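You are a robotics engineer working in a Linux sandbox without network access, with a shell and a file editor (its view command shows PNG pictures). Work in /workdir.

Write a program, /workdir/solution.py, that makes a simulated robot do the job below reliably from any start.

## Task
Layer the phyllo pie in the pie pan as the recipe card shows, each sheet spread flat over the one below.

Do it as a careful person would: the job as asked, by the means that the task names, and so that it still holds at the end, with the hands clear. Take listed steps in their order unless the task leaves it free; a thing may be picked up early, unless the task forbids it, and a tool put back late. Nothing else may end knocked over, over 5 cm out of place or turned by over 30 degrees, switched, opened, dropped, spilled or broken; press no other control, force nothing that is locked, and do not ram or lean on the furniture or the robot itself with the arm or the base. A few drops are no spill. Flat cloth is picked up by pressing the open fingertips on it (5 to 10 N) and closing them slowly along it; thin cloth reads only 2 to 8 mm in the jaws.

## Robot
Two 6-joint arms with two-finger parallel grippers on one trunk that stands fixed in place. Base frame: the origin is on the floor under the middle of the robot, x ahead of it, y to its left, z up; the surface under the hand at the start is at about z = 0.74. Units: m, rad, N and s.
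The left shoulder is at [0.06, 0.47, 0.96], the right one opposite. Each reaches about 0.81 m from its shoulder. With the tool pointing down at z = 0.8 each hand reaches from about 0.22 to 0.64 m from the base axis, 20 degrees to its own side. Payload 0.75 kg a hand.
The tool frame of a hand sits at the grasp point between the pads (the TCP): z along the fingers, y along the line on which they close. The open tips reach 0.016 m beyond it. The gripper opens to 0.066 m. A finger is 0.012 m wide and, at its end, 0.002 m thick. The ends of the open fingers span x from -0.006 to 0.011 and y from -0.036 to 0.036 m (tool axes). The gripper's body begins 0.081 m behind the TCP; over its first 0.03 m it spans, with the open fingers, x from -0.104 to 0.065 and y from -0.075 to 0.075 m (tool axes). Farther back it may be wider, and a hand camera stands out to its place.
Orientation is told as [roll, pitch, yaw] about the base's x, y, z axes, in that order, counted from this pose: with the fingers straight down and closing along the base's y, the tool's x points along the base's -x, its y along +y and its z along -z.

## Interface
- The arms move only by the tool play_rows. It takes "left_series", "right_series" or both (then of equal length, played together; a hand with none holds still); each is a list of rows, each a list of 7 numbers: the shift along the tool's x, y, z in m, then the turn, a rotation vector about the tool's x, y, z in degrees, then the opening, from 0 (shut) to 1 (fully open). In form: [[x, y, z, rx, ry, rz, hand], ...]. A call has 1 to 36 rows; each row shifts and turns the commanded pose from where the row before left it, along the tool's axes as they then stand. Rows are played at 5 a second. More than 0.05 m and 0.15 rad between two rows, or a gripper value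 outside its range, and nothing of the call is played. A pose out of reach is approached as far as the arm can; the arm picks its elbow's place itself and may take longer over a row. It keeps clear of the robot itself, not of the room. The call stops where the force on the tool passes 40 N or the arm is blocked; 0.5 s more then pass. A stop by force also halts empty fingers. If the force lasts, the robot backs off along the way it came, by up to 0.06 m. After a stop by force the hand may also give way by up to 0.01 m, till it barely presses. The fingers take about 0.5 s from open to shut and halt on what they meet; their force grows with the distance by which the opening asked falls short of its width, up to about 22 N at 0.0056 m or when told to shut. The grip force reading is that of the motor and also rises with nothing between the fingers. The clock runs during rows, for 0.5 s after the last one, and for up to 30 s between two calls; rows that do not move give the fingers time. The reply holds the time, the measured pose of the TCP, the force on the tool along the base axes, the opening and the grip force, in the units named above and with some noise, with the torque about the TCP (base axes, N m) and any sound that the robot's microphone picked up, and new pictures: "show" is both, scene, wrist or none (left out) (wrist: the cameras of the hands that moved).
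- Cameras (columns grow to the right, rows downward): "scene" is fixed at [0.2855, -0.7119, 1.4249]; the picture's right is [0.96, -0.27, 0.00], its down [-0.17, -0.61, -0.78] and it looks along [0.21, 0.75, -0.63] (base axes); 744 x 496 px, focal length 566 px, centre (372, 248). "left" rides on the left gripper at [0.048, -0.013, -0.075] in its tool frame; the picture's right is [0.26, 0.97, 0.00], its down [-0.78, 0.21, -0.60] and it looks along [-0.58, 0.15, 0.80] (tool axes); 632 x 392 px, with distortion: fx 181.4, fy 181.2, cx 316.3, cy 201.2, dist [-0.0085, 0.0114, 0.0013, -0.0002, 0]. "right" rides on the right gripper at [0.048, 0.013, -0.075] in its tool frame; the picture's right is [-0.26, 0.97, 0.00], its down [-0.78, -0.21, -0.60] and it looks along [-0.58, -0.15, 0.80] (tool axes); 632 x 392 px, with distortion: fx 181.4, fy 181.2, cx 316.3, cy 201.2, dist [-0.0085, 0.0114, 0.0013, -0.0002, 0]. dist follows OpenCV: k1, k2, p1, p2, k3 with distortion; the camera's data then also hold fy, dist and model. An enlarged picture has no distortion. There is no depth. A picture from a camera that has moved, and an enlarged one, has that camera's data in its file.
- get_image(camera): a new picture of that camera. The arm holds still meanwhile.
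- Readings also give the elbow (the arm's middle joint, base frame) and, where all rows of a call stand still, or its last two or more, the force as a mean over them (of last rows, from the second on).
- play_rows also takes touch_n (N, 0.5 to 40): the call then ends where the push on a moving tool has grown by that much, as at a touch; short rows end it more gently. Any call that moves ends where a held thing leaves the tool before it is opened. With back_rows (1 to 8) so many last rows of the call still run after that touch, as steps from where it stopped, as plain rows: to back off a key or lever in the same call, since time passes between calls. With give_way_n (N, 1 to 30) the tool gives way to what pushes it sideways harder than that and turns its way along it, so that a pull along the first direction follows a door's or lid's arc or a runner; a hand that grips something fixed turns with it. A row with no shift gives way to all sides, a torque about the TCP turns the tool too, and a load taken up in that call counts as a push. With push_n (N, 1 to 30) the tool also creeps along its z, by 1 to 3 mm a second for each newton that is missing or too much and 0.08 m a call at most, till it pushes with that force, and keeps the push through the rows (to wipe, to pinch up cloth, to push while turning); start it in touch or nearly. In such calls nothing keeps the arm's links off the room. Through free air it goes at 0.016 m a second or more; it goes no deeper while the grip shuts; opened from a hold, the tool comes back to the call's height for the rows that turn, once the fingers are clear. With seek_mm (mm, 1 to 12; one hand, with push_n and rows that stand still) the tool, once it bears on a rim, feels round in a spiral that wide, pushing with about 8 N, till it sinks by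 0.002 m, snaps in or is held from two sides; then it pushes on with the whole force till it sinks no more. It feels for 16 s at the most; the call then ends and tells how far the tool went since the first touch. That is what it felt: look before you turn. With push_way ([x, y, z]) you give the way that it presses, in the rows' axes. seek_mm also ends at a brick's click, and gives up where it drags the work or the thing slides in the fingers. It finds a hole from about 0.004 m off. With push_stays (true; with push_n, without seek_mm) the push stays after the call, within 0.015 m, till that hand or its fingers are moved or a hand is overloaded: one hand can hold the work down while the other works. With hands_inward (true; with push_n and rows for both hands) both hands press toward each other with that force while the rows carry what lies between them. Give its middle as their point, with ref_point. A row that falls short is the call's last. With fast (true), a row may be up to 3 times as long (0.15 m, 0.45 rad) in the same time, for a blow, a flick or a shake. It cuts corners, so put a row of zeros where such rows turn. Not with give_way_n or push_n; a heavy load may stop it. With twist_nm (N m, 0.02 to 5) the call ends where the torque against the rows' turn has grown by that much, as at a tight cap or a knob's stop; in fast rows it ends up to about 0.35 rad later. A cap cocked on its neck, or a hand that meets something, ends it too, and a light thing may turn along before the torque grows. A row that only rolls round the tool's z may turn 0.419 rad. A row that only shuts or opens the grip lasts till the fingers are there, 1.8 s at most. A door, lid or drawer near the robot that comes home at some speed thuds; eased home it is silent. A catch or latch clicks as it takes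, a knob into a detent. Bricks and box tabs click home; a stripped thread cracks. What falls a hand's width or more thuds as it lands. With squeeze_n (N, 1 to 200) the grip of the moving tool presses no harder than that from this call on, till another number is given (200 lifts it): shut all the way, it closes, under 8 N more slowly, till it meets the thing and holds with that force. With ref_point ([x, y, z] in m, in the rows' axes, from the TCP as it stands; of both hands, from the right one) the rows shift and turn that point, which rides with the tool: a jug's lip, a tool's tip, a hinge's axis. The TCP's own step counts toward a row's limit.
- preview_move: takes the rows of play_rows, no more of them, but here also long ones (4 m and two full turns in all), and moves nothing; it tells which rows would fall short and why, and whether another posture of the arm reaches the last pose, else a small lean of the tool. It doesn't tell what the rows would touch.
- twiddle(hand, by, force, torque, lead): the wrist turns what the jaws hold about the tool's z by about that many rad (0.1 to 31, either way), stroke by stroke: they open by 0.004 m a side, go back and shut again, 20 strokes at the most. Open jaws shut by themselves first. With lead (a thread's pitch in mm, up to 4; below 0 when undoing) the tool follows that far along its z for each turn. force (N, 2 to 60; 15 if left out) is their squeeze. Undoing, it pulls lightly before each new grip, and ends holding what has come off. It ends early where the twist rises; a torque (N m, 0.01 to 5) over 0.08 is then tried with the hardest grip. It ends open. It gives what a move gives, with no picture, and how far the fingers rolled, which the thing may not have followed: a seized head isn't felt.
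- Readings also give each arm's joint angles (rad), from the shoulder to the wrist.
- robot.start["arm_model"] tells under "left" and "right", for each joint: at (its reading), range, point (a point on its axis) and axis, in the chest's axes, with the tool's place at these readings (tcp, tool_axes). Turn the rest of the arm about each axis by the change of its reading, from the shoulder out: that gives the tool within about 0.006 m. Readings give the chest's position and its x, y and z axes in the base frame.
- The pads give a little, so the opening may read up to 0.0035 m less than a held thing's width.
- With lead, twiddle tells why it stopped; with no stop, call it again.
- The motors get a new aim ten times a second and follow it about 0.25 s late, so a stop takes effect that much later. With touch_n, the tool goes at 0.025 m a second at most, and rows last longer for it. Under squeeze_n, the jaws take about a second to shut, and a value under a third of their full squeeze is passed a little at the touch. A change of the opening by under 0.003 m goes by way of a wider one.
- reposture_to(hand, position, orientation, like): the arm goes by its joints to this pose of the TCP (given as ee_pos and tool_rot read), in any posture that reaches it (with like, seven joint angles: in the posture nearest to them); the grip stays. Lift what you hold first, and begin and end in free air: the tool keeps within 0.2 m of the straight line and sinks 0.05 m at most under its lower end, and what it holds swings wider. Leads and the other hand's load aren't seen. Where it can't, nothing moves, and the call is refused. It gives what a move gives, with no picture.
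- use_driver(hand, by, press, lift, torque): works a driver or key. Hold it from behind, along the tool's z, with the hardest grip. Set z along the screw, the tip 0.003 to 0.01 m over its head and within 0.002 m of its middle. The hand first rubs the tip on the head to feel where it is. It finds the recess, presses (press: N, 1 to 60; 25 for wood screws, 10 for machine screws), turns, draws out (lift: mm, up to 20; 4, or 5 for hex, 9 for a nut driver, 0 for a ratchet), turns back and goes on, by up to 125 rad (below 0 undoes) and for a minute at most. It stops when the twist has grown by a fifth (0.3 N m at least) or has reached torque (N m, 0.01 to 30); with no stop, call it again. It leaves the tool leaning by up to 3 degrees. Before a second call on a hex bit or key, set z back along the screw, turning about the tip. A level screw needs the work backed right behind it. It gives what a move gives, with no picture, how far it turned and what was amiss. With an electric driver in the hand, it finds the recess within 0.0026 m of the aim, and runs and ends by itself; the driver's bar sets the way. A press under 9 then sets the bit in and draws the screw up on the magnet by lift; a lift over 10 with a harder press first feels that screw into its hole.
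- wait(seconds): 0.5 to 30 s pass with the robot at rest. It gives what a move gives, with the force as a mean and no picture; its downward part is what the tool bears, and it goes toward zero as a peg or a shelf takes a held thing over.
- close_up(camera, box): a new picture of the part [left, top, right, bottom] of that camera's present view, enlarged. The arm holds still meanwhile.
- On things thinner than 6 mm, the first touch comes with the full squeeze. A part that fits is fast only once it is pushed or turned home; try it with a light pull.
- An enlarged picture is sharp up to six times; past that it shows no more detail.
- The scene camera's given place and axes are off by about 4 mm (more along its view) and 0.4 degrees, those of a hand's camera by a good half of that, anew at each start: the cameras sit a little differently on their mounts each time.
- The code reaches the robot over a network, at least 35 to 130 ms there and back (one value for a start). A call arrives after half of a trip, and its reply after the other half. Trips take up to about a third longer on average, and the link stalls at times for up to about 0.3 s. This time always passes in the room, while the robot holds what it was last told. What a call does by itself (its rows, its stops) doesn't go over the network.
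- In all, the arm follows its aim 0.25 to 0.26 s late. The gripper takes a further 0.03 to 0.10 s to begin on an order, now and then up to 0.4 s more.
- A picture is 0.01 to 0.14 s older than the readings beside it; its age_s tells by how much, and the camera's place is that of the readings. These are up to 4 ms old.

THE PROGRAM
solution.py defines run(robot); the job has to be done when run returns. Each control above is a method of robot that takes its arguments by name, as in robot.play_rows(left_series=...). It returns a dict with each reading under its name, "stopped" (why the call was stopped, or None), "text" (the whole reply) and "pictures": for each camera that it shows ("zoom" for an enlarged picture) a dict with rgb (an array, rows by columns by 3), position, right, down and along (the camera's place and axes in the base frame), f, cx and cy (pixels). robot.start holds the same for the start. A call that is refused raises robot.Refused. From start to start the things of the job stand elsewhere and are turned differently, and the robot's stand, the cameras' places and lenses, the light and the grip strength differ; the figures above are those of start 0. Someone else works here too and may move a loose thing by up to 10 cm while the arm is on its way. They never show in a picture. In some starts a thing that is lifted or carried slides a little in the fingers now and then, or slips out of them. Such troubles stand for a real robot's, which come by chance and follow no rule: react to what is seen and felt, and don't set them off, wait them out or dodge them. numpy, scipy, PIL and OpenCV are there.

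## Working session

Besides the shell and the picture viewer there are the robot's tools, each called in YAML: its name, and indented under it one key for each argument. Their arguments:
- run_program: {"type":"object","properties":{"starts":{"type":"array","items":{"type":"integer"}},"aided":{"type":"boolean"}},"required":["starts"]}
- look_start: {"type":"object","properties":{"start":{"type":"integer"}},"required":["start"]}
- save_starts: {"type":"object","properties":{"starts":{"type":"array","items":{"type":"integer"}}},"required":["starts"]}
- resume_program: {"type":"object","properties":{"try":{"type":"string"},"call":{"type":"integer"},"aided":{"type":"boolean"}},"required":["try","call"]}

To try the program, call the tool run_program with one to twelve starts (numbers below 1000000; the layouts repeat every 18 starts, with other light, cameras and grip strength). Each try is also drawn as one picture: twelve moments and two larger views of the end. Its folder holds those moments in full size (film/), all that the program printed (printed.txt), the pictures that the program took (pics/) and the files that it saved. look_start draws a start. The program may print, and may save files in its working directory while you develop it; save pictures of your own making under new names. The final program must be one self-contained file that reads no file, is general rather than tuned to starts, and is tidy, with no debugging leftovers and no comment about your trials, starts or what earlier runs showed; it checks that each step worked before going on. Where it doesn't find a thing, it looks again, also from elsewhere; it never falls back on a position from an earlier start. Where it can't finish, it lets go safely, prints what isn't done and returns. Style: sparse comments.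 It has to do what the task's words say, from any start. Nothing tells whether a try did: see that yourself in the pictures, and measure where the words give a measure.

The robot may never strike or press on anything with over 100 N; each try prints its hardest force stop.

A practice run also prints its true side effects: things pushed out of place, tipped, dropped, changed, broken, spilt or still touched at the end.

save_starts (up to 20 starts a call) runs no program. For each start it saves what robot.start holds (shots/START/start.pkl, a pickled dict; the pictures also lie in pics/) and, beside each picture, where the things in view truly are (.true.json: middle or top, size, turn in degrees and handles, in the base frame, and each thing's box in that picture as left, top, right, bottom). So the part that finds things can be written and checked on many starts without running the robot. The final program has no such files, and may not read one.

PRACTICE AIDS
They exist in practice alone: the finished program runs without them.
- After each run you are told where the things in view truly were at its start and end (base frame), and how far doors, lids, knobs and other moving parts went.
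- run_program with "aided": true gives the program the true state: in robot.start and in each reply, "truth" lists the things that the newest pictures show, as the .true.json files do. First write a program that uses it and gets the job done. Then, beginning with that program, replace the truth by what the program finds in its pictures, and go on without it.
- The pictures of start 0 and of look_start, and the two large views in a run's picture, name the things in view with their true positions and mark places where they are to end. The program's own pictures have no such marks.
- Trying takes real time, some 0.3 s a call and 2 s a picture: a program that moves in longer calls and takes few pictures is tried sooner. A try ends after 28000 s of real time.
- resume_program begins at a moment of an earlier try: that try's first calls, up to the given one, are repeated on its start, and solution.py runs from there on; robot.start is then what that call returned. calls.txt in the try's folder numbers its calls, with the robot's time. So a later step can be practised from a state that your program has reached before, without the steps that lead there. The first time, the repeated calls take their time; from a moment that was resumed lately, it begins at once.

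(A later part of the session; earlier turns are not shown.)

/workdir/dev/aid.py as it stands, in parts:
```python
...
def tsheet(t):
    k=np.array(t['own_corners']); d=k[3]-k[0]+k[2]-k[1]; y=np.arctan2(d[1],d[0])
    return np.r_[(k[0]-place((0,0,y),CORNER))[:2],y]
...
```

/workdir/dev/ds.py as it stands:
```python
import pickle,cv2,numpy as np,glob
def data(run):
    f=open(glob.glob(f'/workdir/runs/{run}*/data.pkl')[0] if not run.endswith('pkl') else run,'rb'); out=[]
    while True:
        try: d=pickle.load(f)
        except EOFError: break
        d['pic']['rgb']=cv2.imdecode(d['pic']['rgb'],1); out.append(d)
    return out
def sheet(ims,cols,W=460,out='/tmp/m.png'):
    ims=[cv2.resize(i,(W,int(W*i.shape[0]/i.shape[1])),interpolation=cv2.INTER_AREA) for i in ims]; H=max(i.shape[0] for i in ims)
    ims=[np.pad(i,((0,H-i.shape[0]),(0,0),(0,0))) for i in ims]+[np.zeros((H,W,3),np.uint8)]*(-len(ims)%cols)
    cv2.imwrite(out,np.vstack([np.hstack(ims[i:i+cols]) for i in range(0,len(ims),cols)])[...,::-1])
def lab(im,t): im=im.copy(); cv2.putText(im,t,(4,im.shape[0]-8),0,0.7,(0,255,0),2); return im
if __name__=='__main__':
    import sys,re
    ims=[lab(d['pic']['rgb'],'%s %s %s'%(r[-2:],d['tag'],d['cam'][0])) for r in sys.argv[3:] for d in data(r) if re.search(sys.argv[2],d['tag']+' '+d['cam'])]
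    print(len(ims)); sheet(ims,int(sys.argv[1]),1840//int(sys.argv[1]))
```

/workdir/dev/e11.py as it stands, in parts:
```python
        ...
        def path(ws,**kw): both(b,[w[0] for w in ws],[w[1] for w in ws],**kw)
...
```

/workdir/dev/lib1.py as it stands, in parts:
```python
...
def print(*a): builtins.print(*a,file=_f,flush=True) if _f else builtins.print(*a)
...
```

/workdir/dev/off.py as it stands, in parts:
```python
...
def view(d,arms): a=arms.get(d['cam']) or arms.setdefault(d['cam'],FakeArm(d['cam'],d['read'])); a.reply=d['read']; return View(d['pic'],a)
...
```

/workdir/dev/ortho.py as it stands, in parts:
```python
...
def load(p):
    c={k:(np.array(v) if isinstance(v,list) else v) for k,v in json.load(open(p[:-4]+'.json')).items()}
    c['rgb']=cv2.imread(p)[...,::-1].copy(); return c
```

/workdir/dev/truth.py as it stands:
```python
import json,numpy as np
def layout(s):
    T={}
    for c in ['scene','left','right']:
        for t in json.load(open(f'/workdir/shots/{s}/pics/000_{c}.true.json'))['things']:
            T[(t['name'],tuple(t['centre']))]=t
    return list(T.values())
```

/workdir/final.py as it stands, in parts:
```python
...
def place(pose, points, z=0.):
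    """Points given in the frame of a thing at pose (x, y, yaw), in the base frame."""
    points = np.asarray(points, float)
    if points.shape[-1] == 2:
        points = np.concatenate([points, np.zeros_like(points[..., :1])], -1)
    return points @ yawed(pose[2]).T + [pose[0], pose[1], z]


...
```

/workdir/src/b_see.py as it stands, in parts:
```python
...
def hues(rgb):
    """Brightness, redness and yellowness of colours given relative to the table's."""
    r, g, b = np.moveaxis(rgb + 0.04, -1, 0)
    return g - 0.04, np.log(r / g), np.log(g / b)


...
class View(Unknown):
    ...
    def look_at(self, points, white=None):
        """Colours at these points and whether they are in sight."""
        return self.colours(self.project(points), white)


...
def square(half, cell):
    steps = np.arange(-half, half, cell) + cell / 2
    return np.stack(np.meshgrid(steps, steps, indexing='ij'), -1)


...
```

run_program:
  starts: [126,127,128,130,134,135,136,143]
  aided: true

```text
start 126: the program ran to its end; ended at 283 s after 176 calls; force stops 0; side effects: none; picture: runs/045_start126/film.png
truly, at the start (base frame, m): half phyllo sheet middle [0.427, -0.329, 0.77], its own corners [[0.341, -0.206, 0.763], [0.284, -0.375, 0.763], [0.513, -0.452, 0.77], [0.57, -0.283, 0.77]], 100% lying open; half phyllo sheet middle [0.438, -0.296, 0.77], its own corners [[0.352, -0.173, 0.762], [0.295, -0.342, 0.763], [0.524, -0.419, 0.771], [0.581, -0.25, 0.77]], 100% lying open; half phyllo sheet middle [0.449, -0.263, 0.77], its own corners [[0.363, -0.14, 0.762], [0.306, -0.309, 0.764], [0.536, -0.386, 0.771], [0.592, -0.217, 0.77]], 100% lying open; butter pat middle [0.549, 0.219, 0.753], turned -139.0 degrees; butter pat middle [0.591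, 0.322, 0.749], turned 65.0 degrees; feta slice middle [0.332, 0.189, 0.745], turned 46.0 degrees; feta slice middle [0.307, 0.293, 0.745], turned -49.0 degrees; pie pan middle [0.462, -0.002, 0.752], turned -89.0 degrees; dough board middle [0.457, -0.302, 0.755], turned -109.0 degrees; filling board middle [0.48, 0.271, 0.744], turned -65.0 degrees; recipe card middle [0.792, -0.036, 0.873], turned -85.0 degrees
truly, at the end (base frame, m): half phyllo sheet middle [0.427, -0.329, 0.77], its own corners [[0.34, -0.206, 0.762], [0.284, -0.375, 0.763], [0.514, -0.451, 0.77], [0.57, -0.283, 0.77]], 100% lying open; half phyllo sheet middle [0.438, -0.294, 0.77], its own corners [[0.352, -0.173, 0.759], [0.296, -0.342, 0.764], [0.526, -0.416, 0.771], [0.581, -0.246, 0.77]], 100% lying open; half phyllo sheet middle [0.463, 0.015, 0.745], its own corners [[0.337, 0.097, 0.748], [0.346, -0.081, 0.744], [0.589, -0.064, 0.755], [0.579, 0.111, 0.744]], 100% lying open; butter pat middle [0.454, 0.081, 0.749], turned 178.0 degrees; butter pat middle [0.483, 0.123, 0.749], turned 6.0 degrees; feta slice middle [0.332, 0.189, 0.745], turned 46.0 degrees; feta slice middle [0.307, 0.293, 0.745], turned -49.0 degrees; pie pan middle [0.461, 0.031, 0.752], turned -84.0 degrees
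Stopped: cannot bring the butter into the pan. Not done: butter, sheet, feta, sheet.

start 127: the program ran to its end; ended at 429 s after 269 calls; force stops 0; side effects: none; picture: runs/045_start127/film.png
truly, at the start (base frame, m): half phyllo sheet middle [0.375, -0.255, 0.77], its own corners [[0.277, -0.142, 0.763], [0.238, -0.316, 0.763], [0.474, -0.368, 0.77], [0.513, -0.195, 0.77]], 100% lying open; half phyllo sheet middle [0.382, -0.221, 0.77], its own corners [[0.285, -0.108, 0.762], [0.245, -0.281, 0.763], [0.481, -0.334, 0.771], [0.52, -0.161, 0.77]], 100% lying open; half phyllo sheet middle [0.39, -0.187, 0.77], its own corners [[0.292, -0.074, 0.762], [0.253, -0.247, 0.764], [0.489, -0.3, 0.771], [0.528, -0.126, 0.77]], 100% lying open; butter pat middle [0.505, 0.251, 0.745], turned -68.0 degrees; butter pat middle [0.462, 0.521, 0.75], turned -144.0 degrees; feta slice middle [0.348, 0.401, 0.753], turned 136.0 degrees; feta slice middle [0.341, 0.512, 0.753], turned 45.0 degrees; pie pan middle [0.414, 0.084, 0.752], turned -95.0 degrees; filling board middle [0.377, 0.412, 0.744], turned -94.0 degrees; dough board middle [0.402, -0.225, 0.755], turned -103.0 degrees
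truly, at the end (base frame, m): half phyllo sheet middle [0.375, -0.254, 0.77], its own corners [[0.277, -0.141, 0.762], [0.238, -0.315, 0.763], [0.474, -0.368, 0.77], [0.513, -0.194, 0.77]], 100% lying open; half phyllo sheet middle [0.411, 0.09, 0.747], its own corners [[0.303, 0.191, 0.753], [0.284, 0.015, 0.745], [0.518, -0.012, 0.745], [0.54, 0.165, 0.745]], 100% lying open; half phyllo sheet middle [0.423, 0.085, 0.744], its own corners [[0.318, 0.19, 0.752], [0.289, 0.016, 0.744], [0.529, -0.022, 0.744], [0.557, 0.154, 0.746]], 100% lying open; feta slice middle [0.342, 0.234, 0.745], turned 84.0 degrees; feta slice middle [0.47, 0.088, 0.75], turned -5.0 degrees; pie pan middle [0.411, 0.094, 0.752], turned -96.0 degrees
Stopped: cannot bring the feta into the pan. Not done: feta, sheet.

start 128: the program ran to its end; ended at 304 s after 204 calls; force stops 0; side effects: none; picture: runs/045_start128/film.png
truly, at the start (base frame, m): half phyllo sheet middle [0.453, -0.386, 0.77], its own corners [[0.372, -0.26, 0.763], [0.309, -0.427, 0.763], [0.536, -0.512, 0.77], [0.598, -0.345, 0.77]], 100% lying open; half phyllo sheet middle [0.465, -0.353, 0.77], its own corners [[0.384, -0.228, 0.762], [0.321, -0.394, 0.763], [0.548, -0.479, 0.771], [0.61, -0.312, 0.77]], 100% lying open; half phyllo sheet middle [0.478, -0.32, 0.77], its own corners [[0.396, -0.195, 0.762], [0.333, -0.361, 0.764], [0.56, -0.446, 0.771], [0.622, -0.279, 0.77]], 100% lying open; butter pat middle [0.304, 0.285, 0.745], turned 121.0 degrees; butter pat middle [0.556, 0.136, 0.753], turned 13.0 degrees; feta slice middle [0.357, 0.146, 0.751], turned -82.0 degrees; feta slice middle [0.428, 0.342, 0.75], turned -125.0 degrees; pie pan middle [0.455, -0.034,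 0.752], turned -90.0 degrees; filling board middle [0.489, 0.208, 0.744], turned -97.0 degrees; dough board middle [0.484, -0.36, 0.755], turned -111.0 degrees
truly, at the end (base frame, m): half phyllo sheet middle [0.457, -0.04, 0.757], its own corners [[0.344, 0.052, 0.771], [0.338, -0.125, 0.774], [0.575, -0.131, 0.745], [0.58, 0.044, 0.745]], 100% lying open; half phyllo sheet middle [0.455, -0.042, 0.747], its own corners [[0.339, 0.052, 0.746], [0.331, -0.124, 0.748], [0.571, -0.138, 0.745], [0.581, 0.04, 0.745]], 100% lying open; half phyllo sheet middle [0.459, -0.038, 0.744], its own corners [[0.341, 0.055, 0.746], [0.335, -0.123, 0.744], [0.578, -0.131, 0.744], [0.584, 0.047, 0.744]], 100% lying open; butter pat middle [0.443, -0.115, 0.749], turned -2.0 degrees; pie pan middle [0.455, -0.034, 0.752], turned -90.0 degrees
The pie is layered.

start 130: the program ran to its end; ended at 367 s after 229 calls; force stops 0; side effects: none; picture: runs/045_start130/film.png
truly, at the start (base frame, m): half phyllo sheet middle [0.448, -0.257, 0.77], its own corners [[0.317, -0.184, 0.763], [0.339, -0.36, 0.763], [0.579, -0.33, 0.77], [0.557, -0.153, 0.77]], 100% lying open; half phyllo sheet middle [0.443, -0.222, 0.77], its own corners [[0.313, -0.149, 0.762], [0.335, -0.325, 0.763], [0.575, -0.295, 0.771], [0.553, -0.119, 0.77]], 100% lying open; half phyllo sheet middle [0.439, -0.187, 0.77], its own corners [[0.309, -0.114, 0.762], [0.331, -0.291, 0.764], [0.571, -0.26, 0.771], [0.548, -0.084, 0.77]], 100% lying open; butter pat middle [0.503, 0.251, 0.753], turned 78.0 degrees; butter pat middle [0.529, 0.296, 0.753], turned 130.0 degrees; feta slice middle [0.575, 0.424, 0.753], turned 29.0 degrees; feta slice middle [0.314, 0.313, 0.745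], turned 118.0 degrees; pie pan middle [0.451, 0.083, 0.752], turned -92.0 degrees; filling board middle [0.486, 0.369, 0.744], turned -123.0 degrees; dough board middle [0.463, -0.22, 0.755], turned -83.0 degrees
truly, at the end (base frame, m): half phyllo sheet middle [0.447, -0.254, 0.77], its own corners [[0.318, -0.178, 0.765], [0.337, -0.355, 0.76], [0.577, -0.331, 0.77], [0.559, -0.154, 0.77]], 100% lying open; half phyllo sheet middle [0.445, 0.122, 0.748], its own corners [[0.352, 0.238, 0.744], [0.308, 0.066, 0.744], [0.537, 0.006, 0.744], [0.584, 0.177, 0.745]], 100% lying open; half phyllo sheet middle [0.437, 0.124, 0.744], its own corners [[0.349, 0.245, 0.744], [0.294, 0.077, 0.744], [0.526, 0.003, 0.744], [0.58, 0.172, 0.744]], 100% lying open; butter pat middle [0.489, 0.184, 0.749], turned 102.0 degrees; feta slice middle [0.389, 0.13, 0.75], turned -15.0 degrees; feta slice middle [0.372, 0.234, 0.75], turned 76.0 degrees; pie pan middle [0.445, 0.13, 0.752], turned -104.0 degrees
Stopped: cannot bring the feta into the pan. Not done: feta, sheet.

start 134: the program ran to its end; ended at 365 s after 236 calls; force stops 0; side effects: none; picture: runs/045_start134/film.png
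truly, at the start (base frame, m): half phyllo sheet middle [0.522, -0.358, 0.77], its own corners [[0.407, -0.262, 0.763], [0.397, -0.44, 0.763], [0.639, -0.454, 0.77], [0.649, -0.276, 0.77]], 100% lying open; half phyllo sheet middle [0.524, -0.323, 0.77], its own corners [[0.41, -0.228, 0.762], [0.399, -0.405, 0.763], [0.641, -0.419, 0.771], [0.651, -0.241, 0.77]], 100% lying open; half phyllo sheet middle [0.526, -0.288, 0.77], its own corners [[0.411, -0.193, 0.762], [0.401, -0.37, 0.764], [0.643, -0.384, 0.771], [0.653, -0.206, 0.77]], 100% lying open; butter pat middle [0.358, 0.191, 0.75], turned -44.0 degrees; butter pat middle [0.405, 0.131, 0.753], turned -3.0 degrees; feta slice middle [0.404, 0.354, 0.75], turned 81.0 degrees; feta slice middle [0.526, 0.308, 0.753], turned -128.0 degrees; pie pan middle [0.506, -0.039, 0.752], turned -92.0 degrees; dough board middle [0.544, -0.324, 0.755], turned -93.0 degrees; filling board middle [0.469, 0.234, 0.744], turned -81.0 degrees
truly, at the end (base frame, m): half phyllo sheet middle [0.522, -0.354, 0.77], its own corners [[0.41, -0.253, 0.765], [0.396, -0.431, 0.757], [0.635, -0.454, 0.77], [0.651, -0.277, 0.77]], 100% lying open; half phyllo sheet middle [0.506, -0.046, 0.749], its own corners [[0.395, 0.052, 0.746], [0.381, -0.125, 0.745], [0.619, -0.142, 0.759], [0.628, 0.035, 0.746]], 100% lying open; half phyllo sheet middle [0.507, -0.053, 0.744], its own corners [[0.392, 0.044, 0.744], [0.38, -0.134, 0.744], [0.623, -0.149, 0.744], [0.634, 0.029, 0.744]], 100% lying open; butter pat middle [0.515, -0.001, 0.749], turned 39.0 degrees; feta slice middle [0.453, -0.043, 0.75], turned 0.0 degrees; feta slice middle [0.562, 0.025, 0.75], turned -124.0 degrees; pie pan middle [0.506, -0.039, 0.752], turned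 -92.0 degrees
Stopped: cannot bring the feta into the pan. Not done: feta, sheet.

start 135: the program ran to its end; ended at 23 s after 28 calls; force stops 0; side effects: none; picture: runs/045_start135/film.png
truly, at the start (base frame, m): half phyllo sheet middle [0.42, -0.274, 0.77], its own corners [[0.321, -0.162, 0.763], [0.283, -0.336, 0.763], [0.519, -0.387, 0.77], [0.557, -0.213, 0.77]], 100% lying open; half phyllo sheet middle [0.427, -0.24, 0.77], its own corners [[0.328, -0.128, 0.762], [0.29, -0.301, 0.763], [0.527, -0.353, 0.771], [0.564, -0.179, 0.77]], 100% lying open; half phyllo sheet middle [0.434, -0.206, 0.77], its own corners [[0.336, -0.093, 0.762], [0.298, -0.267, 0.764], [0.534, -0.318, 0.771], [0.572, -0.144, 0.77]], 100% lying open; butter pat middle [0.422, 0.287, 0.753], turned 123.0 degrees; butter pat middle [0.341, 0.454, 0.749], turned 131.0 degrees; feta slice middle [0.561, 0.405, 0.75], turned 12.0 degrees; feta slice middle [0.541, 0.29, 0.753], turned 178.0 degrees; pie pan middle [0.492, 0.048, 0.752], turned -89.0 degrees; dough board middle [0.446, -0.244, 0.755], turned -102.0 degrees; filling board middle [0.45, 0.359, 0.744], turned -75.0 degrees; recipe card middle [0.759, -0.056, 0.873], turned -90.0 degrees
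truly, at the end (base frame, m): half phyllo sheet middle [0.42, -0.274, 0.77], its own corners [[0.321, -0.162, 0.763], [0.283, -0.336, 0.763], [0.519, -0.387, 0.77], [0.557, -0.213, 0.77]], 100% lying open; half phyllo sheet middle [0.427, -0.24, 0.77], its own corners [[0.328, -0.128, 0.762], [0.29, -0.301, 0.763], [0.527, -0.353, 0.771], [0.564, -0.179, 0.77]], 100% lying open; half phyllo sheet middle [0.434, -0.206, 0.77], its own corners [[0.336, -0.093, 0.762], [0.298, -0.267, 0.764], [0.534, -0.318, 0.771], [0.572, -0.144, 0.77]], 100% lying open; butter pat middle [0.422, 0.287, 0.753], turned 123.0 degrees; butter pat middle [0.341, 0.454, 0.749], turned 131.0 degrees; feta slice middle [0.561, 0.405, 0.75], turned 12.0 degrees; feta slice middle [0.541, 0.29, 0.753], turned 178.0 degrees; pie pan middle [0.492, 0.048, 0.752], turned -89.0 degrees
Stopped: cannot see a sheet on the board. Not done: sheet, butter, sheet, feta, sheet.

start 136: the program ran to its end; ended at 376 s after 242 calls; force stops 0; side effects: none; picture: runs/045_start136/film.png
truly, at the start (base frame, m): half phyllo sheet middle [0.472, -0.262, 0.77], its own corners [[0.387, -0.138, 0.763], [0.33, -0.307, 0.763], [0.558, -0.385, 0.77], [0.616, -0.217, 0.77]], 100% lying open; half phyllo sheet middle [0.484, -0.229, 0.77], its own corners [[0.399, -0.106, 0.762], [0.341, -0.274, 0.763], [0.57, -0.352, 0.771], [0.627, -0.184, 0.77]], 100% lying open; half phyllo sheet middle [0.495, -0.195, 0.77], its own corners [[0.41, -0.072, 0.762], [0.352, -0.241, 0.764], [0.581, -0.319, 0.771], [0.639, -0.151, 0.77]], 100% lying open; butter pat middle [0.449, 0.283, 0.753], turned -161.0 degrees; butter pat middle [0.602, 0.287, 0.745], turned -123.0 degrees; feta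 slice middle [0.561, 0.392, 0.751], turned 132.0 degrees; feta slice middle [0.371, 0.487, 0.75], turned -51.0 degrees; pie pan middle [0.534, 0.085, 0.752], turned -97.0 degrees; filling board middle [0.441, 0.361, 0.744], turned -90.0 degrees; dough board middle [0.503, -0.235, 0.755], turned -109.0 degrees
truly, at the end (base frame, m): half phyllo sheet middle [0.473, -0.261, 0.77], its own corners [[0.387, -0.138, 0.762], [0.33, -0.307, 0.763], [0.559, -0.385, 0.77], [0.616, -0.216, 0.77]], 100% lying open; half phyllo sheet middle [0.539, 0.102, 0.748], its own corners [[0.458, 0.226, 0.744], [0.396, 0.059, 0.745], [0.622, -0.022, 0.751], [0.681, 0.145, 0.744]], 100% lying open; half phyllo sheet middle [0.529, 0.104, 0.744], its own corners [[0.445, 0.229, 0.744], [0.384, 0.062, 0.744], [0.612, -0.02, 0.751], [0.673, 0.146, 0.744]], 100% lying open; feta slice middle [0.476, 0.129, 0.751], turned 73.0 degrees; feta slice middle [0.462, 0.211, 0.75], turned -103.0 degrees; pie pan middle [0.532, 0.108, 0.752], turned -103.0 degrees
Stopped: cannot bring the feta into the pan. Not done: feta, sheet.

start 143: the program ran to its end; ended at 388 s after 254 calls; force stops 0; side effects: none; picture: runs/045_start143/film.png
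truly, at the start (base frame, m): half phyllo sheet middle [0.418, -0.413, 0.77], its own corners [[0.307, -0.313, 0.763], [0.289, -0.49, 0.763], [0.53, -0.514, 0.77], [0.548, -0.337, 0.77]], 100% lying open; half phyllo sheet middle [0.422, -0.379, 0.77], its own corners [[0.311, -0.278, 0.762], [0.293, -0.455, 0.763], [0.533, -0.48, 0.771], [0.551, -0.302, 0.77]], 100% lying open; half phyllo sheet middle [0.425, -0.344, 0.77], its own corners [[0.315, -0.243, 0.762], [0.296, -0.42, 0.764], [0.537, -0.445, 0.771], [0.555, -0.268, 0.77]], 100% lying open; butter pat middle [0.504, 0.109, 0.749], turned 24.0 degrees; butter pat middle [0.353, 0.167, 0.745], turned -41.0 degrees; feta slice middle [0.483, 0.372, 0.75], turned 106.0 degrees; feta slice middle [0.616, 0.34, 0.75], turned -137.0 degrees; pie pan middle [0.412, -0.073, 0.752], turned -96.0 degrees; filling board middle [0.519, 0.228, 0.744], turned -103.0 degrees; dough board middle [0.442, -0.381, 0.755], turned -96.0 degrees
truly, at the end (base frame, m): half phyllo sheet middle [0.418, -0.41, 0.769], its own corners [[0.309, -0.307, 0.763], [0.288, -0.483, 0.758], [0.527, -0.513, 0.77], [0.549, -0.337, 0.77]], 100% lying open; half phyllo sheet middle [0.414, -0.037, 0.749], its own corners [[0.307, 0.055, 0.767], [0.287, -0.116, 0.746], [0.526, -0.136, 0.745], [0.54, 0.042, 0.744]], 100% lying open; half phyllo sheet middle [0.408, -0.05, 0.744], its own corners [[0.3, 0.055, 0.747], [0.275, -0.121, 0.744], [0.516, -0.154, 0.744], [0.54, 0.022, 0.744]], 100% lying open; butter pat middle [0.401, -0.094, 0.749], turned 19.0 degrees; feta slice middle [0.391, 0.101, 0.745], turned 80.0 degrees; feta slice middle [0.349, -0.03, 0.75], turned 173.0 degrees; pie pan middle [0.407, -0.037, 0.752], turned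 -100.0 degrees
Stopped: cannot bring the feta into the pan. Not done: feta, sheet.
```

```bash
cd /workdir; export OMP_NUM_THREADS=1 OPENBLAS_NUM_THREADS=1; cat runs/045_start135/log.txt | cut -c1-150; python dev/ds.py 2 'start|01survey' 045_start135 >/dev/null; python - <<'E'
import sys; sys.path.insert(0,'/workdir/dev')
from ds import *
D=data('045_start135'); sheet([lab(d['pic']['rgb'],d['cam']) for d in D if d['tag']!='start'][:4],2,632)
E
```

```text
  OUTLOOK 3
room pan 0,8,0 board ? mat ?
Stopped: cannot see a sheet on the board. Not done: sheet, butter, sheet, feta, sheet.
end t 22 1.00 -78,-321 -13 | 1.00 -70,-287 -13 | 1.00 -61,-252 -13
```

View /tmp/m.png

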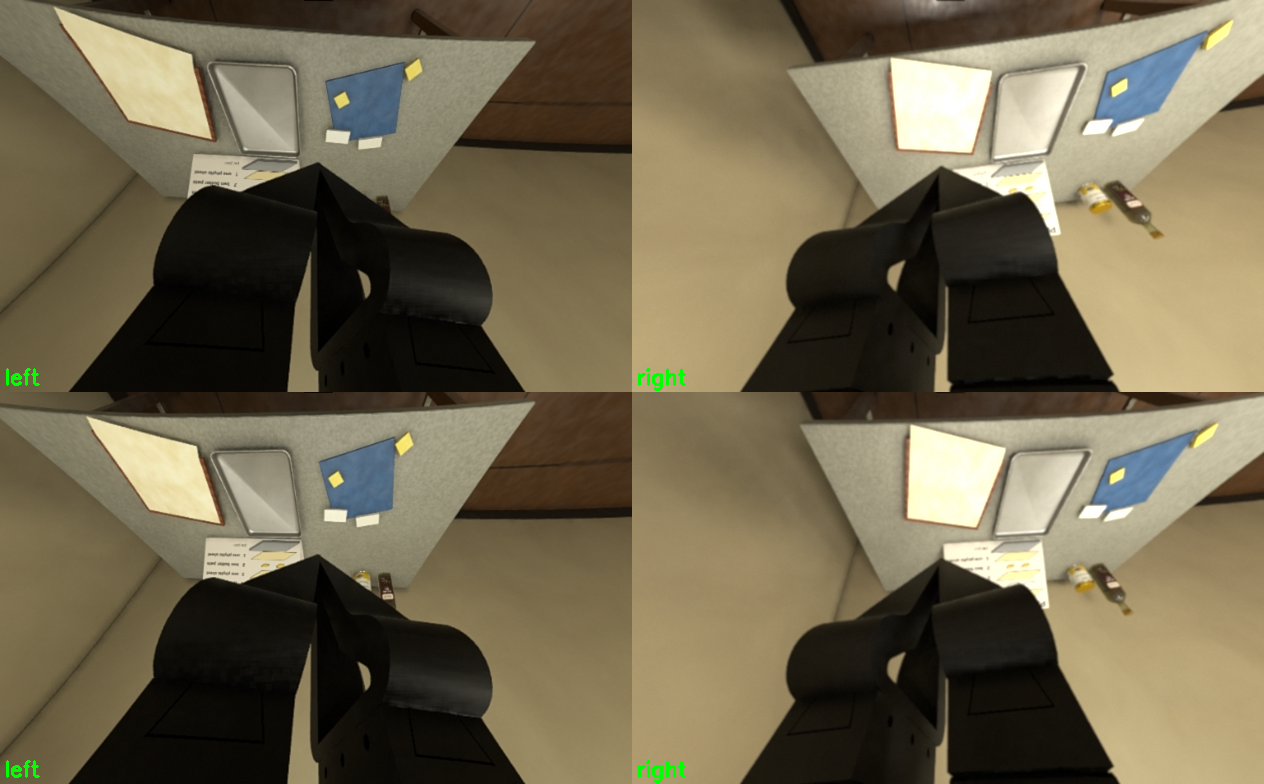

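```bash
cd /workdir; export OMP_NUM_THREADS=1 OPENBLAS_NUM_THREADS=1; cat > dev/h1.py <<'E'
exec(open('/workdir/dev/off.py').read())
import pickle,glob
def first(f,k=2):
    fh=open(f,'rb'); out=[]
    try:
        while len(out)<k:
            d=pickle.load(fh)
            if 'survey' in d['tag']: d['pic']['rgb']=cv2.imdecode(d['pic']['rgb'],1); out.append(d)
    except EOFError: pass
    return out
if __name__=='__main__':
  R={}
  for f in sorted(glob.glob('/workdir/runs/0[34]*/data.pkl')):
    n=int(f.split('start')[1].split('/')[0]); D=first(f)
    if len(D)<2: continue
    for d in D:
        v=view(d,{}); T=[t for t in d['truth'] if 'sheet' in t['name']]
        if not T: continue
        rgb,seen=v.look_at(place(tsheet(T[1%len(T)]),square(0.06,0.005),0.77),1.); R[n,d['cam'][0]]=np.r_[v.arm.white,np.median(rgb[seen],0)]
  print(len(R)); A=np.array(list(R.values())); K=list(R)
  for i in list(np.argsort(A[:,1])[:6])+list(np.argsort(A[:,1])[-12:]): print(K[i],A[i].round(),np.array(hues(A[i,3:]/A[i,:3])).round(2).tolist())
  H=np.array(hues(A[:,3:]/A[:,:3])); print(np.percentile(H,(0,5,50,95,100),axis=1).round(2).tolist()); print(np.percentile(np.array(hues(A[:,:3]))[1:],(0,5,50,95,100),axis=1).round(2).tolist())
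E
python dev/h1.py
```

```text
96
(70, 'l') [ 84.  82.  76. 147. 139. 110.] [1.690000057220459, 0.03999999910593033, 0.1599999964237213]
(40, 'l') [ 95.  95.  87. 163. 157. 126.] [1.649999976158142, 0.03999999910593033, 0.12999999523162842]
(45, 'r') [107.  98.  81. 184. 164. 123.] [1.6799999475479126, 0.029999999329447746, 0.10000000149011612]
(66, 'r') [ 98.  98.  91. 166. 161. 135.] [1.6299999952316284, 0.029999999329447746, 0.09000000357627869]
(36, 'r') [105. 102.  89. 182. 169. 133.] [1.6699999570846558, 0.029999999329447746, 0.10000000149011612]
(57, 'r') [107. 102.  90. 171. 159. 127.] [1.5499999523162842, 0.029999999329447746, 0.09000000357627869]
(41, 'l') [158. 140. 118. 255. 226. 171.] [1.6100000143051147, 0.0, 0.10000000149011612]
(39, 'r') [151. 141. 113. 236. 215. 159.] [1.5199999809265137, 0.019999999552965164, 0.07999999821186066]
(41, 'r') [154. 142. 118. 248. 223. 168.] [1.5700000524520874, 0.019999999552965164, 0.10000000149011612]
(126, 'r') [154. 149. 133. 250. 237. 191.] [1.590000033378601, 0.019999999552965164, 0.10000000149011612]
(46, 'l') [165. 150. 130. 255. 234. 177.] [1.559999942779541, -0.009999999776482582, 0.12999999523162842]
(44, 'l') [163. 151. 125. 255. 245. 187.] [1.6200000047683716, -0.029999999329447746, 0.07000000029802322]
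(126, 'l') [149. 152. 144. 249. 247. 208.] [1.6200000047683716, 0.019999999552965164, 0.11999999731779099]
(78, 'r') [145. 152. 142. 237. 242. 202.] [1.590000033378601, 0.029999999329447746, 0.10999999940395355]
(117, 'r') [161. 153. 131. 255. 244. 188.] [1.590000033378601, -0.0, 0.10000000149011612]
(39, 'l') [180. 167. 137. 255. 254. 190.] [1.5199999809265137, -0.07000000029802322, 0.09000000357627869]
(45, 'l') [185. 179. 160. 255. 255. 225.] [1.4299999475479126, -0.029999999329447746, 0.009999999776482582]
(135, 'r') [204. 196. 173. 255. 255. 243.] [1.2999999523162842, -0.03999999910593033, -0.07999999821186066]
[[1.3, -0.07, -0.08], [1.53, -0.01, 0.08], [1.6, 0.03, 0.11], [1.68, 0.04, 0.13], [1.72, 0.04, 0.16]]
[[-0.05, 0.02], [-0.01, 0.06], [0.05, 0.13], [0.08, 0.19], [0.12, 0.23]]
```

```bash
cd /workdir; for n in 126 127 130 134 136 143; do echo "== $n"; grep -v '^room\|The pie\|OUTLOOK\|^end\|^sheet\|Stopped' runs/045_start$n/log.txt | cut -c1-64 | head -16; done
```

```text
== 126
DROP butter -17
  at rim butter b -24 z 749 tilt 0 found 0,6,0
  at rim butter b -24 z 749 tilt 0 found 0,9,0
butter t0 c-3 pitch 90 w 32.5 => PUT [ 1 50  5] t0 y89
butter t0 MISSED w 53.9
  at rim butter b -2 z 749 tilt 0 found -1,-3,7
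  MOVED pan [0.   0.02 0.  ]
butter t0 MISSED w 54.1
  at rim butter b -4 z 749 tilt 0 found 3,7,17
butter t0 MISSED w 54.4
  at rim butter b -21 z 749 tilt 0 found 0,3,7
butter t0 MISSED w 53.6
  at rim butter b -2 z 749 tilt 0 found -1,6,5
  MOVED pan [-0.001  0.019  0.   ]
butter t0 MISSED w 53.7
== 127
DROP butter 8
  at rim butter b 38 z 745 tilt 180 NOT FOUND
butter t180 c-3 pitch 90 w 32.8 => PUT [-5 52  5] t180 y-89
butter t0 c-3 pitch 90 w 32.7 => PUT [  1 -49   5] t0 y0
DROP feta 11
  at rim feta b 26 z 745 tilt 0 found -1,1,3
  at rim feta b 26 z 745 tilt 0 found -1,1,3
feta t0 c-3 pitch 90 w 39.7 => PUT [58  2  6] t0 y-89
feta t0 MISSED w 66.1
  at rim feta b 26 z 745 tilt 0 found 1,-1,-0
feta t0 MISSED w 66.1
  at rim feta b 25 z 745 tilt 0 found 2,0,-0
   look f OK sup 0.45 err 6,-4,0 pan 1,-1,-0 rest [0.1 0.  0.3] 
feta t0 MISSED w 23.7
  at rim feta b 25 z 745 tilt 0 found 1,0,-0
feta t0 MISSED w 66.0
== 130
   MSG 46 10close  heard: thud
DROP butter -39
butter t0 c-3 pitch 90 w 32.3 => PUT [ -3 -47   5] t0 y0
DROP feta -22
  at rim feta b -38 z 750 tilt 1 found 5,7,0
  at rim feta b -39 z 750 tilt 0 found 3,7,0
feta t0 c-3 pitch 90 w 39.7 => PUT [-63   0   6] t0 y89
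feta t0 MISSED w 66.1
  at rim feta b -31 z 750 tilt 1 found 6,5,3
  MOVED pan [-0.005  0.023  0.   ]
feta t1 MISSED w 65.8
  at rim feta b -15 z 750 tilt 1 found 6,6,-4
  MOVED pan [0.    0.011 0.   ]
   look f OK sup 0.38 err 6,1,1 pan 3,-5,3 rest [ 0.4 -0.1  0.3]
   look f OK sup 0.46 err 5,0,1 pan 4,-4,3 rest [ 0.4 -0.2  0.2]
feta t1 MISSED w 66.1
== 134
DROP butter 7
  at rim butter b 34 z 745 tilt 180 found -7,-2,5
butter t180 c-2 pitch 70 w 33.1 => PUT [ 1 56  5] t180 y-74
butter t0 c2 pitch 45 w 32.7 => PUT [  2 -51   5] t0 y61
DROP feta -24
feta t7 c14 pitch 69 w 37.2 => PUT [-61   0   6] t0 y-89
   look f BAD sup 0.26 err 11,20,-10 pan 4,5,1 rest [-0. -0.  0.
feta t14 MISSED w 65.9
  FALSE feta [ 164. -111.]
   look f OK sup 0.15 err 11,6,11 pan 7,6,1 rest [ 0.3  1.1 -0.3
   look f OK sup 0.13 err 1,15,34 pan 7,5,1 rest [ 0.1  1.  -0.2
feta t14 MISSED w 66.0
   look f OK sup 0.21 err 26,12,29 pan 5,6,1 rest [ 0.2  1.3 -0.
   look f OK sup 0.19 err 29,10,7 pan 6,5,1 rest [ 0.2  1.2 -0.1
feta t28 MISSED w 66.2
  FALSE feta [101.  63.]
== 136
DROP butter 6
  at rim butter b 37 z 745 tilt 180 NOT FOUND
butter t180 c-3 pitch 90 w 33.2 => PUT [-3 51  5] t180 y-90
butter t0 c-2 pitch 70 w 32.8 => PUT [  0 -53   5] t0 y-90
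DROP feta -13
  at rim feta b -38 z 750 tilt 0 found 0,3,-4
  at rim feta b -38 z 750 tilt 0 found 0,3,-3
feta t7 c-3 pitch 86 w 39.4 => PUT [-63  -1   7] t2 y2
feta t0 MISSED w 65.8
  at rim feta b -23 z 750 tilt 1 found 2,2,2
feta t1 MISSED w 65.8
  at rim feta b -12 z 750 tilt 1 found 1,1,5
  MOVED pan [-0.001  0.011  0.   ]
   look f OK sup 0.35 err -2,-3,5 pan 1,-8,3 rest [-0.1  0.  -0.
feta t1 MISSED w 66.1
  at rim feta b -15 z 750 tilt 1 found 2,1,6
== 143
   look b OK sup 0.49 err 4,1,-1 pan 1,0,-1 rest [0.4 0.1 0.1] [
   MSG 46 10close  heard: thud
DROP butter -32
  at rim butter b -37 z 749 tilt 0 found 0,-3,-0
butter t0 c-2 pitch 80 w 32.3 => PUT [ 3 51  5] t0 y-90
butter t11 c-1 pitch 59 w 32.8 => PUT [  0 -49   5] t0 y-60
DROP feta 12
  at rim feta b 21 z 745 tilt 0 found 0,5,1
  at rim feta b 21 z 745 tilt 0 found 0,5,1
feta t6 c-3 pitch 79 w 41.1 => PUT [-60   2   6] t1 y-89
feta t0 MISSED w 23.9
  at rim feta b 25 z 745 tilt 0 found 3,3,1
  MOVED pan [-0.001  0.004  0.   ]
feta t0 MISSED w 16.7
  at rim feta b 30 z 745 tilt 0 found 3,2,2
  MOVED pan [0.    0.009 0.   ]
```

```bash
cd /workdir && ls && wc -l src/*.py && cat dev/mk.sh && cat src/a_core.py
```

```text
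MUJOCO_LOG.TXT
__pycache__
dev
final.py
pics
runs
shots
solution.py
src
start0
tab.py
  288 src/a_core.py
  421 src/b_see.py
  183 src/c_plan.py
  268 src/d_main.py
 1160 total
#!/bin/bash
cd /workdir; cat src/a_core.py src/b_see.py src/c_plan.py src/d_main.py > final.py
if [ "$1" = final ]; then cp final.py solution.py; else cat final.py dev/aid.py dev/dbg.py dev/hook.py $@ > solution.py; fi
python -m py_compile solution.py && (python -m pyflakes final.py 2>/dev/null; true)
"""Layers the phyllo pie: each sheet is taken by a corner and drawn into the pan."""
from collections import namedtuple
from contextlib import suppress
from functools import partial
from itertools import permutations, product

import cv2
import numpy as np
from scipy.interpolate import PchipInterpolator
from scipy.linalg import block_diag
from scipy.ndimage import gaussian_filter1d, maximum_filter, maximum_filter1d, minimum_filter1d
from scipy.spatial.transform import Rotation

rad, norm = np.radians, np.linalg.norm
UP = np.array([0., 0., 1.])
POINT_DOWN = np.diag([-1., 1., -1.])

TABLE, RIM, PAN_FLOOR, BOARD_TOP = 0.74, 0.764, 0.744, 0.77
PAN, BOARD, SHEET = (0.29, 0.225), (0.23, 0.27), (0.242, 0.178)
SIZES = {'pan': (0.284, 0.219, RIM - TABLE), 'board': (*BOARD, 0.015), 'sheet': (*SHEET, 0.001), 'mat': (0.2, 0.2, 0.008),
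         'butter': (0.034, 0.034, 0.010), 'feta': (0.078, 0.046, 0.011)}
RECIPE = ('sheet', 'butter', 'sheet', 'feta', 'sheet')

SHOULDER = {'left': np.array([0.06, 0.47, 0.96]), 'right': np.array([0.06, -0.47, 0.96])}
SIDE, OTHER = {'left': 1, 'right': -1}, {'left': 'right', 'right': 'left'}
UPPER_ARM, FOREARM, WRIST, ELBOW_SET = 0.3059, 0.300, 0.1997, 0.197
OFFSET_DOUBT = np.r_[rad((1.5, 1.2, 1.2, 3, 2, 2)), 0.003, 0.003, 0.003]
JAW, TIP = 0.066, 0.016
STAND_FRONT, STAND_TOP = 0.172, 0.83


# ---------------------------------------------------------------- geometry

def turn(vector):
    return Rotation.from_rotvec(vector).as_matrix()


def turn_of(R):
    return Rotation.from_matrix(R).as_rotvec()


def yawed(angle):
    return turn(angle * UP)


def unit(v):
    return v / norm(v, axis=-1, keepdims=True)


def dot(a, b):
    return (a * b).sum(-1)


def wrap(angle, period=2 * np.pi):
    return (angle + period / 2) % period - period / 2


def pointing(azimuth, pitch=0.):
    azimuth, pitch = np.broadcast_arrays(azimuth, pitch)
    return np.stack([np.cos(pitch) * np.cos(azimuth), np.cos(pitch) * np.sin(azimuth), -np.sin(pitch)], -1)


def bearing(v):
    return np.arctan2(v[..., 1], v[..., 0])


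def frame(z, y):
    """Tool axes with this z, closing as nearly as possible along y."""
    y = unit(y - z * dot(y, z)[..., None])
    return np.stack([np.cross(y, z), y, z], -1)


def facing(azimuth, pitch):
    """Tool axes with the fingertips level with each other."""
    return frame(pointing(azimuth, pitch), pointing(np.asarray(azimuth) + np.pi / 2))


def place(pose, points, z=0.):
    """Points given in the frame of a thing at pose (x, y, yaw), in the base frame."""
    points = np.asarray(points, float)
    if points.shape[-1] == 2:
        points = np.concatenate([points, np.zeros_like(points[..., :1])], -1)
    return points @ yawed(pose[2]).T + [pose[0], pose[1], z]


def local(pose, points):
    return (points - np.array([pose[0], pose[1], 0.])) @ yawed(pose[2])


def carried(pose, old, new):
    """Where a thing at pose gets to by the motion that takes old to new."""
    return np.r_[place(new, local(old, pose))[:2], pose[2] + new[2] - old[2]]


def within(pose, size, points, margin=0.):
    q = np.abs(local(pose, points))
    return (q[..., 0] < size[0] / 2 + margin) & (q[..., 1] < size[1] / 2 + margin)


def joints(side, p, R):
    """Joint angles (shoulder to wrist) and the wrist's distance from the shoulder."""
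    d = p - WRIST * R[..., 2] - SHOULDER[side]
    far = norm(d, axis=-1)
    r = np.clip(far, 0.05, UPPER_ARM + FOREARM - 1e-4)
    azimuth, polar = np.arctan2(d[..., 1], d[..., 0]), np.arccos(d[..., 2] / far)
    upper = polar - np.arccos((UPPER_ARM ** 2 + r * r - FOREARM ** 2) / (2 * UPPER_ARM * r))
    fore = polar + np.arccos((FOREARM ** 2 + r * r - UPPER_ARM ** 2) / (2 * FOREARM * r))
    M = np.swapaxes(facing(azimuth, fore - np.pi / 2), -1, -2) @ R
    s, q2 = -SIDE[side], upper - ELBOW_SET
    return np.stack([s * azimuth, q2, fore - q2, s * np.arctan2(M[..., 1, 2], M[..., 0, 2]),
                     np.arccos(np.clip(M[..., 2, 2], -1, 1)), s * np.arctan2(M[..., 2, 1], -M[..., 2, 0])], -1), far


def strain(side, p, R):
    """How far a pose lies beyond the arm's comfortable range; zero inside it."""
    q, far = joints(side, p, R)
    q = np.degrees(q)
    over = [(far - 0.592) / 0.005, (0.21 - far) / 0.005, (q[..., 1] - 66) / 3, (12 - q[..., 4]) / 4,
            (q[..., 4] - 119) / 3, (abs(q[..., 3]) - 150) / 8, (abs(q[..., 5]) - 160) / 5]
    return np.clip(over, 0, None).sum(0)


def levers(side, p, R):
    """How the hand turns and shifts with each joint, and with a shift along its own axes."""
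    q, shoulder, wrist = joints(side, p, R)[0], SHOULDER[side], p - WRIST * R[:, 2]
    azimuth = -SIDE[side] * q[0]
    elbow = shoulder + UPPER_ARM * pointing(azimuth, q[1] + ELBOW_SET - np.pi / 2)
    hinge, forearm = pointing(azimuth + np.pi / 2), unit(wrist - elbow)
    axes = np.array([UP, hinge, hinge, forearm, turn(-SIDE[side] * q[3] * forearm) @ hinge, R[:, 2]])
    shifts = np.cross(axes, p - np.array([shoulder, shoulder, elbow, wrist, wrist, wrist]))
    return np.block([[axes.T, np.zeros((3, 3))], [shifts.T, R]])


def reachable(side, p, R, limit=0.598):
    d = p - WRIST * R[:, 2] - SHOULDER[side]
    bend = np.arccos(d[2] / norm(d)) - ELBOW_SET - rad(68.5)
    limit = min(limit, (UPPER_ARM + FOREARM) * np.cos(max(bend, 0.)))
    return p - unit(d) * max(0., norm(d) - limit)


def shell(*spans):
    axes = [np.linspace(a, b, int((b - a) / 0.018) + 2) for a, b in spans]
    grid = np.stack(np.meshgrid(*axes), -1).reshape(-1, 3)
    return grid[((grid == grid.min(0)) | (grid == grid.max(0))).any(1)]


PALM = np.vstack([shell((-.02, .02), (-.075, .075), (-.1, -.071)), shell((.03, .064), (-.024, .024), (-.094, -.071)),
                  shell((-.116, -.03), (-.025, .025), (-.138, -.093)), shell((-.03, .03), (-.03, .03), (-.22, -.1))])


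def hand_points(width):
    fingers = [(a * min(.006 + .33 * t, .027), b * (width / 2 + c * min(.002 + .42 * t, .026)), TIP - t)
               for t in np.linspace(0, .085, 11) for a in (-1, 1) for b in (-1, 1) for c in (0, 1)]
    return np.vstack([PALM, fingers])


# ---------------------------------------------------------------- arms

class Unknown:
    """Numbers to be found from pictures; guess and spread (a covariance) tell what is known beforehand."""

    def __init__(self, guess, spread):
        self.value = self.guess = np.array(guess, float)
        self.spread = spread


class Arm:
    """Moves one hand through true poses, making up for the offsets, sag and friction of its joints."""

    def __init__(self, robot, side):
        self.robot, self.side, self.reply = robot, side, robot.start
        self.opening, self.white = min(1., self.width / JAW), None
        self.resync()
        # The offsets turn the hand by degrees, but hardly shift it while it points down.
        shifts = levers(side, *self.goal)[3:] / 0.004
        self.offsets = Unknown(np.zeros(9), np.linalg.inv(np.diag(OFFSET_DOUBT ** -2) + shifts.T @ shifts))
        self.seen_from, self.rest = self.goal[0], np.zeros(6)

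    @property
    def width(self):
        return self.reply[self.side + '_width']

    @property
    def borne(self):
        return self.reply[self.side + '_ft_force'][2]

    def reading(self):
        R = Rotation.from_euler('xyz', self.reply[self.side + '_tool_rot']).as_matrix() @ POINT_DOWN
        return np.array(self.reply[self.side + '_ee_pos'], float), R

    def rest_at(self, p):
        """The error that the offsets left unexplained at the last look, which holds only near that place."""
        return self.rest * np.exp(-(norm(p - self.seen_from) / 0.12) ** 2)

    def error(self, p, R):
        return levers(self.side, p, R) @ self.offsets.value + self.rest_at(p)

    def truly(self, pose):
        error = self.error(*pose)
        return pose[0] + error[3:], turn(error[:3]) @ pose[1]

    def as_read(self, p, R):
        pose = p, R
        for _ in range(2):
            error = self.error(*pose)
            pose = p - error[3:], turn(-error[:3]) @ R
        return reachable(self.side, *pose), pose[1]

    def pose(self):
        return self.truly(self.reading())

    def true_goal(self):
        return self.truly(self.goal)

    def resync(self):
        self.goal = self.command = self.reading()
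        self.lift, self.trim = np.zeros(2), np.zeros(3)

    def aim(self, p, R, before, lift):
        q = joints(self.side, p, R)[0]
        shoulder, azimuth = SHOULDER[self.side], -SIDE[self.side] * q[0]
        out, axis = pointing(azimuth), pointing(azimuth - np.pi / 2)
        elbow = shoulder + UPPER_ARM * pointing(azimuth, q[1] + ELBOW_SET - np.pi / 2)
        weight = p - 0.1 * R[:, 2]
        sag = rad([3.5 * (weight - shoulder) @ out, 3.8 * (weight - elbow) @ out]).clip(1e-3)
        lift = np.clip(lift - 8 * (q - before)[1:3] / sag, 0, 1)
        for centre, angle in ((elbow, lift[1] * sag[1]), (shoulder, lift[0] * sag[0])):
            T = turn(angle * axis)
            p, R = centre + T @ (p - centre), T @ R
        return reachable(self.side, p + self.trim, R, 0.601), R, q, lift

    def rows(self, path, step, swing):
        (p, R), (pc, Rc), opening, lift = self.goal, self.command, self.opening, self.lift
        q, out = joints(self.side, p, R)[0], []
        for p1, R1, *rest in path:
            p1, R1 = self.as_read(p1, R1)
            opening1, change = rest[0] if rest else opening, turn_of(R.T @ R1)
            count = int(np.ceil(max(norm(p1 - p) / step, norm(change) / swing, abs(opening1 - opening) / 0.2, 1)))
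            for t in np.arange(1, count + 1) / count:
                Rg = R @ turn(change * t)
                pg = reachable(self.side, p + (p1 - p) * t, Rg)
                grip = float(np.clip(opening + (opening1 - opening) * t, 0, 1))
                pn, Rn, q, lift = self.aim(pg, Rg, q, lift)
                d, r = pn - pc, turn_of(Rc.T @ Rn)
                parts = int(np.ceil(max(norm(d) / 0.048, norm(r) / 0.145, 1e-9)))
                for _ in range(parts):
                    row = [float(x) for x in (*(Rc.T @ d / parts), *np.degrees(r / parts), grip)]
                    pc, Rc = pc + d / parts, Rc @ turn(r / parts)
                    out.append((row, (pg, Rg), (pc, Rc), lift))
            p, R, opening = p1, R1, opening1
        return out

    def play(self, rows, **options):
        self.reply = self.robot.play_rows(**{self.side + '_series': rows}, **options)

    def move(self, path, step=0.025, swing=0.11, learn=0., **options):
        """Follows (position, axes[, opening]) poses; False where the hand did not get through."""
        rows = self.rows(path, step, swing)
        for i in range(0, len(rows), 36):
            part = rows[i:i + 36]
            self.play([r[0] for r in part], **options)
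            row, self.goal, self.command, self.lift = part[-1]
            self.opening = row[6]
            miss = self.reading()[0] - self.goal[0]
            if self.reply['stopped'] or norm(miss) > 0.035 or 'out of reach' in self.reply['text']:
                self.resync()
                return False
        if learn and norm(miss) < 0.015:
            trim = self.trim - learn * miss
            self.trim = trim * min(1., 0.012 / max(norm(trim), 1e-9))
        return True

    def grip(self, opening, rows=3, **options):
        self.opening = float(opening)
        self.play([[0.] * 6 + [self.opening]] * rows, **options)

    def jump(self, p, R):
        """Goes through free air by the joints."""
        p, R = self.as_read(p, R)
        like = np.insert(joints(self.side, p, R)[0], 2, 0.)
        orientation = Rotation.from_matrix(R @ POINT_DOWN).as_euler('xyz')
        self.reply = self.robot.reposture_to(hand=self.side, position=p.tolist(), orientation=orientation.tolist(),
                                             like=like.tolist())
        self.resync()
        if self.reply['stopped']:
            return False
        self.goal = self.command = (p, R)
        return True
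```

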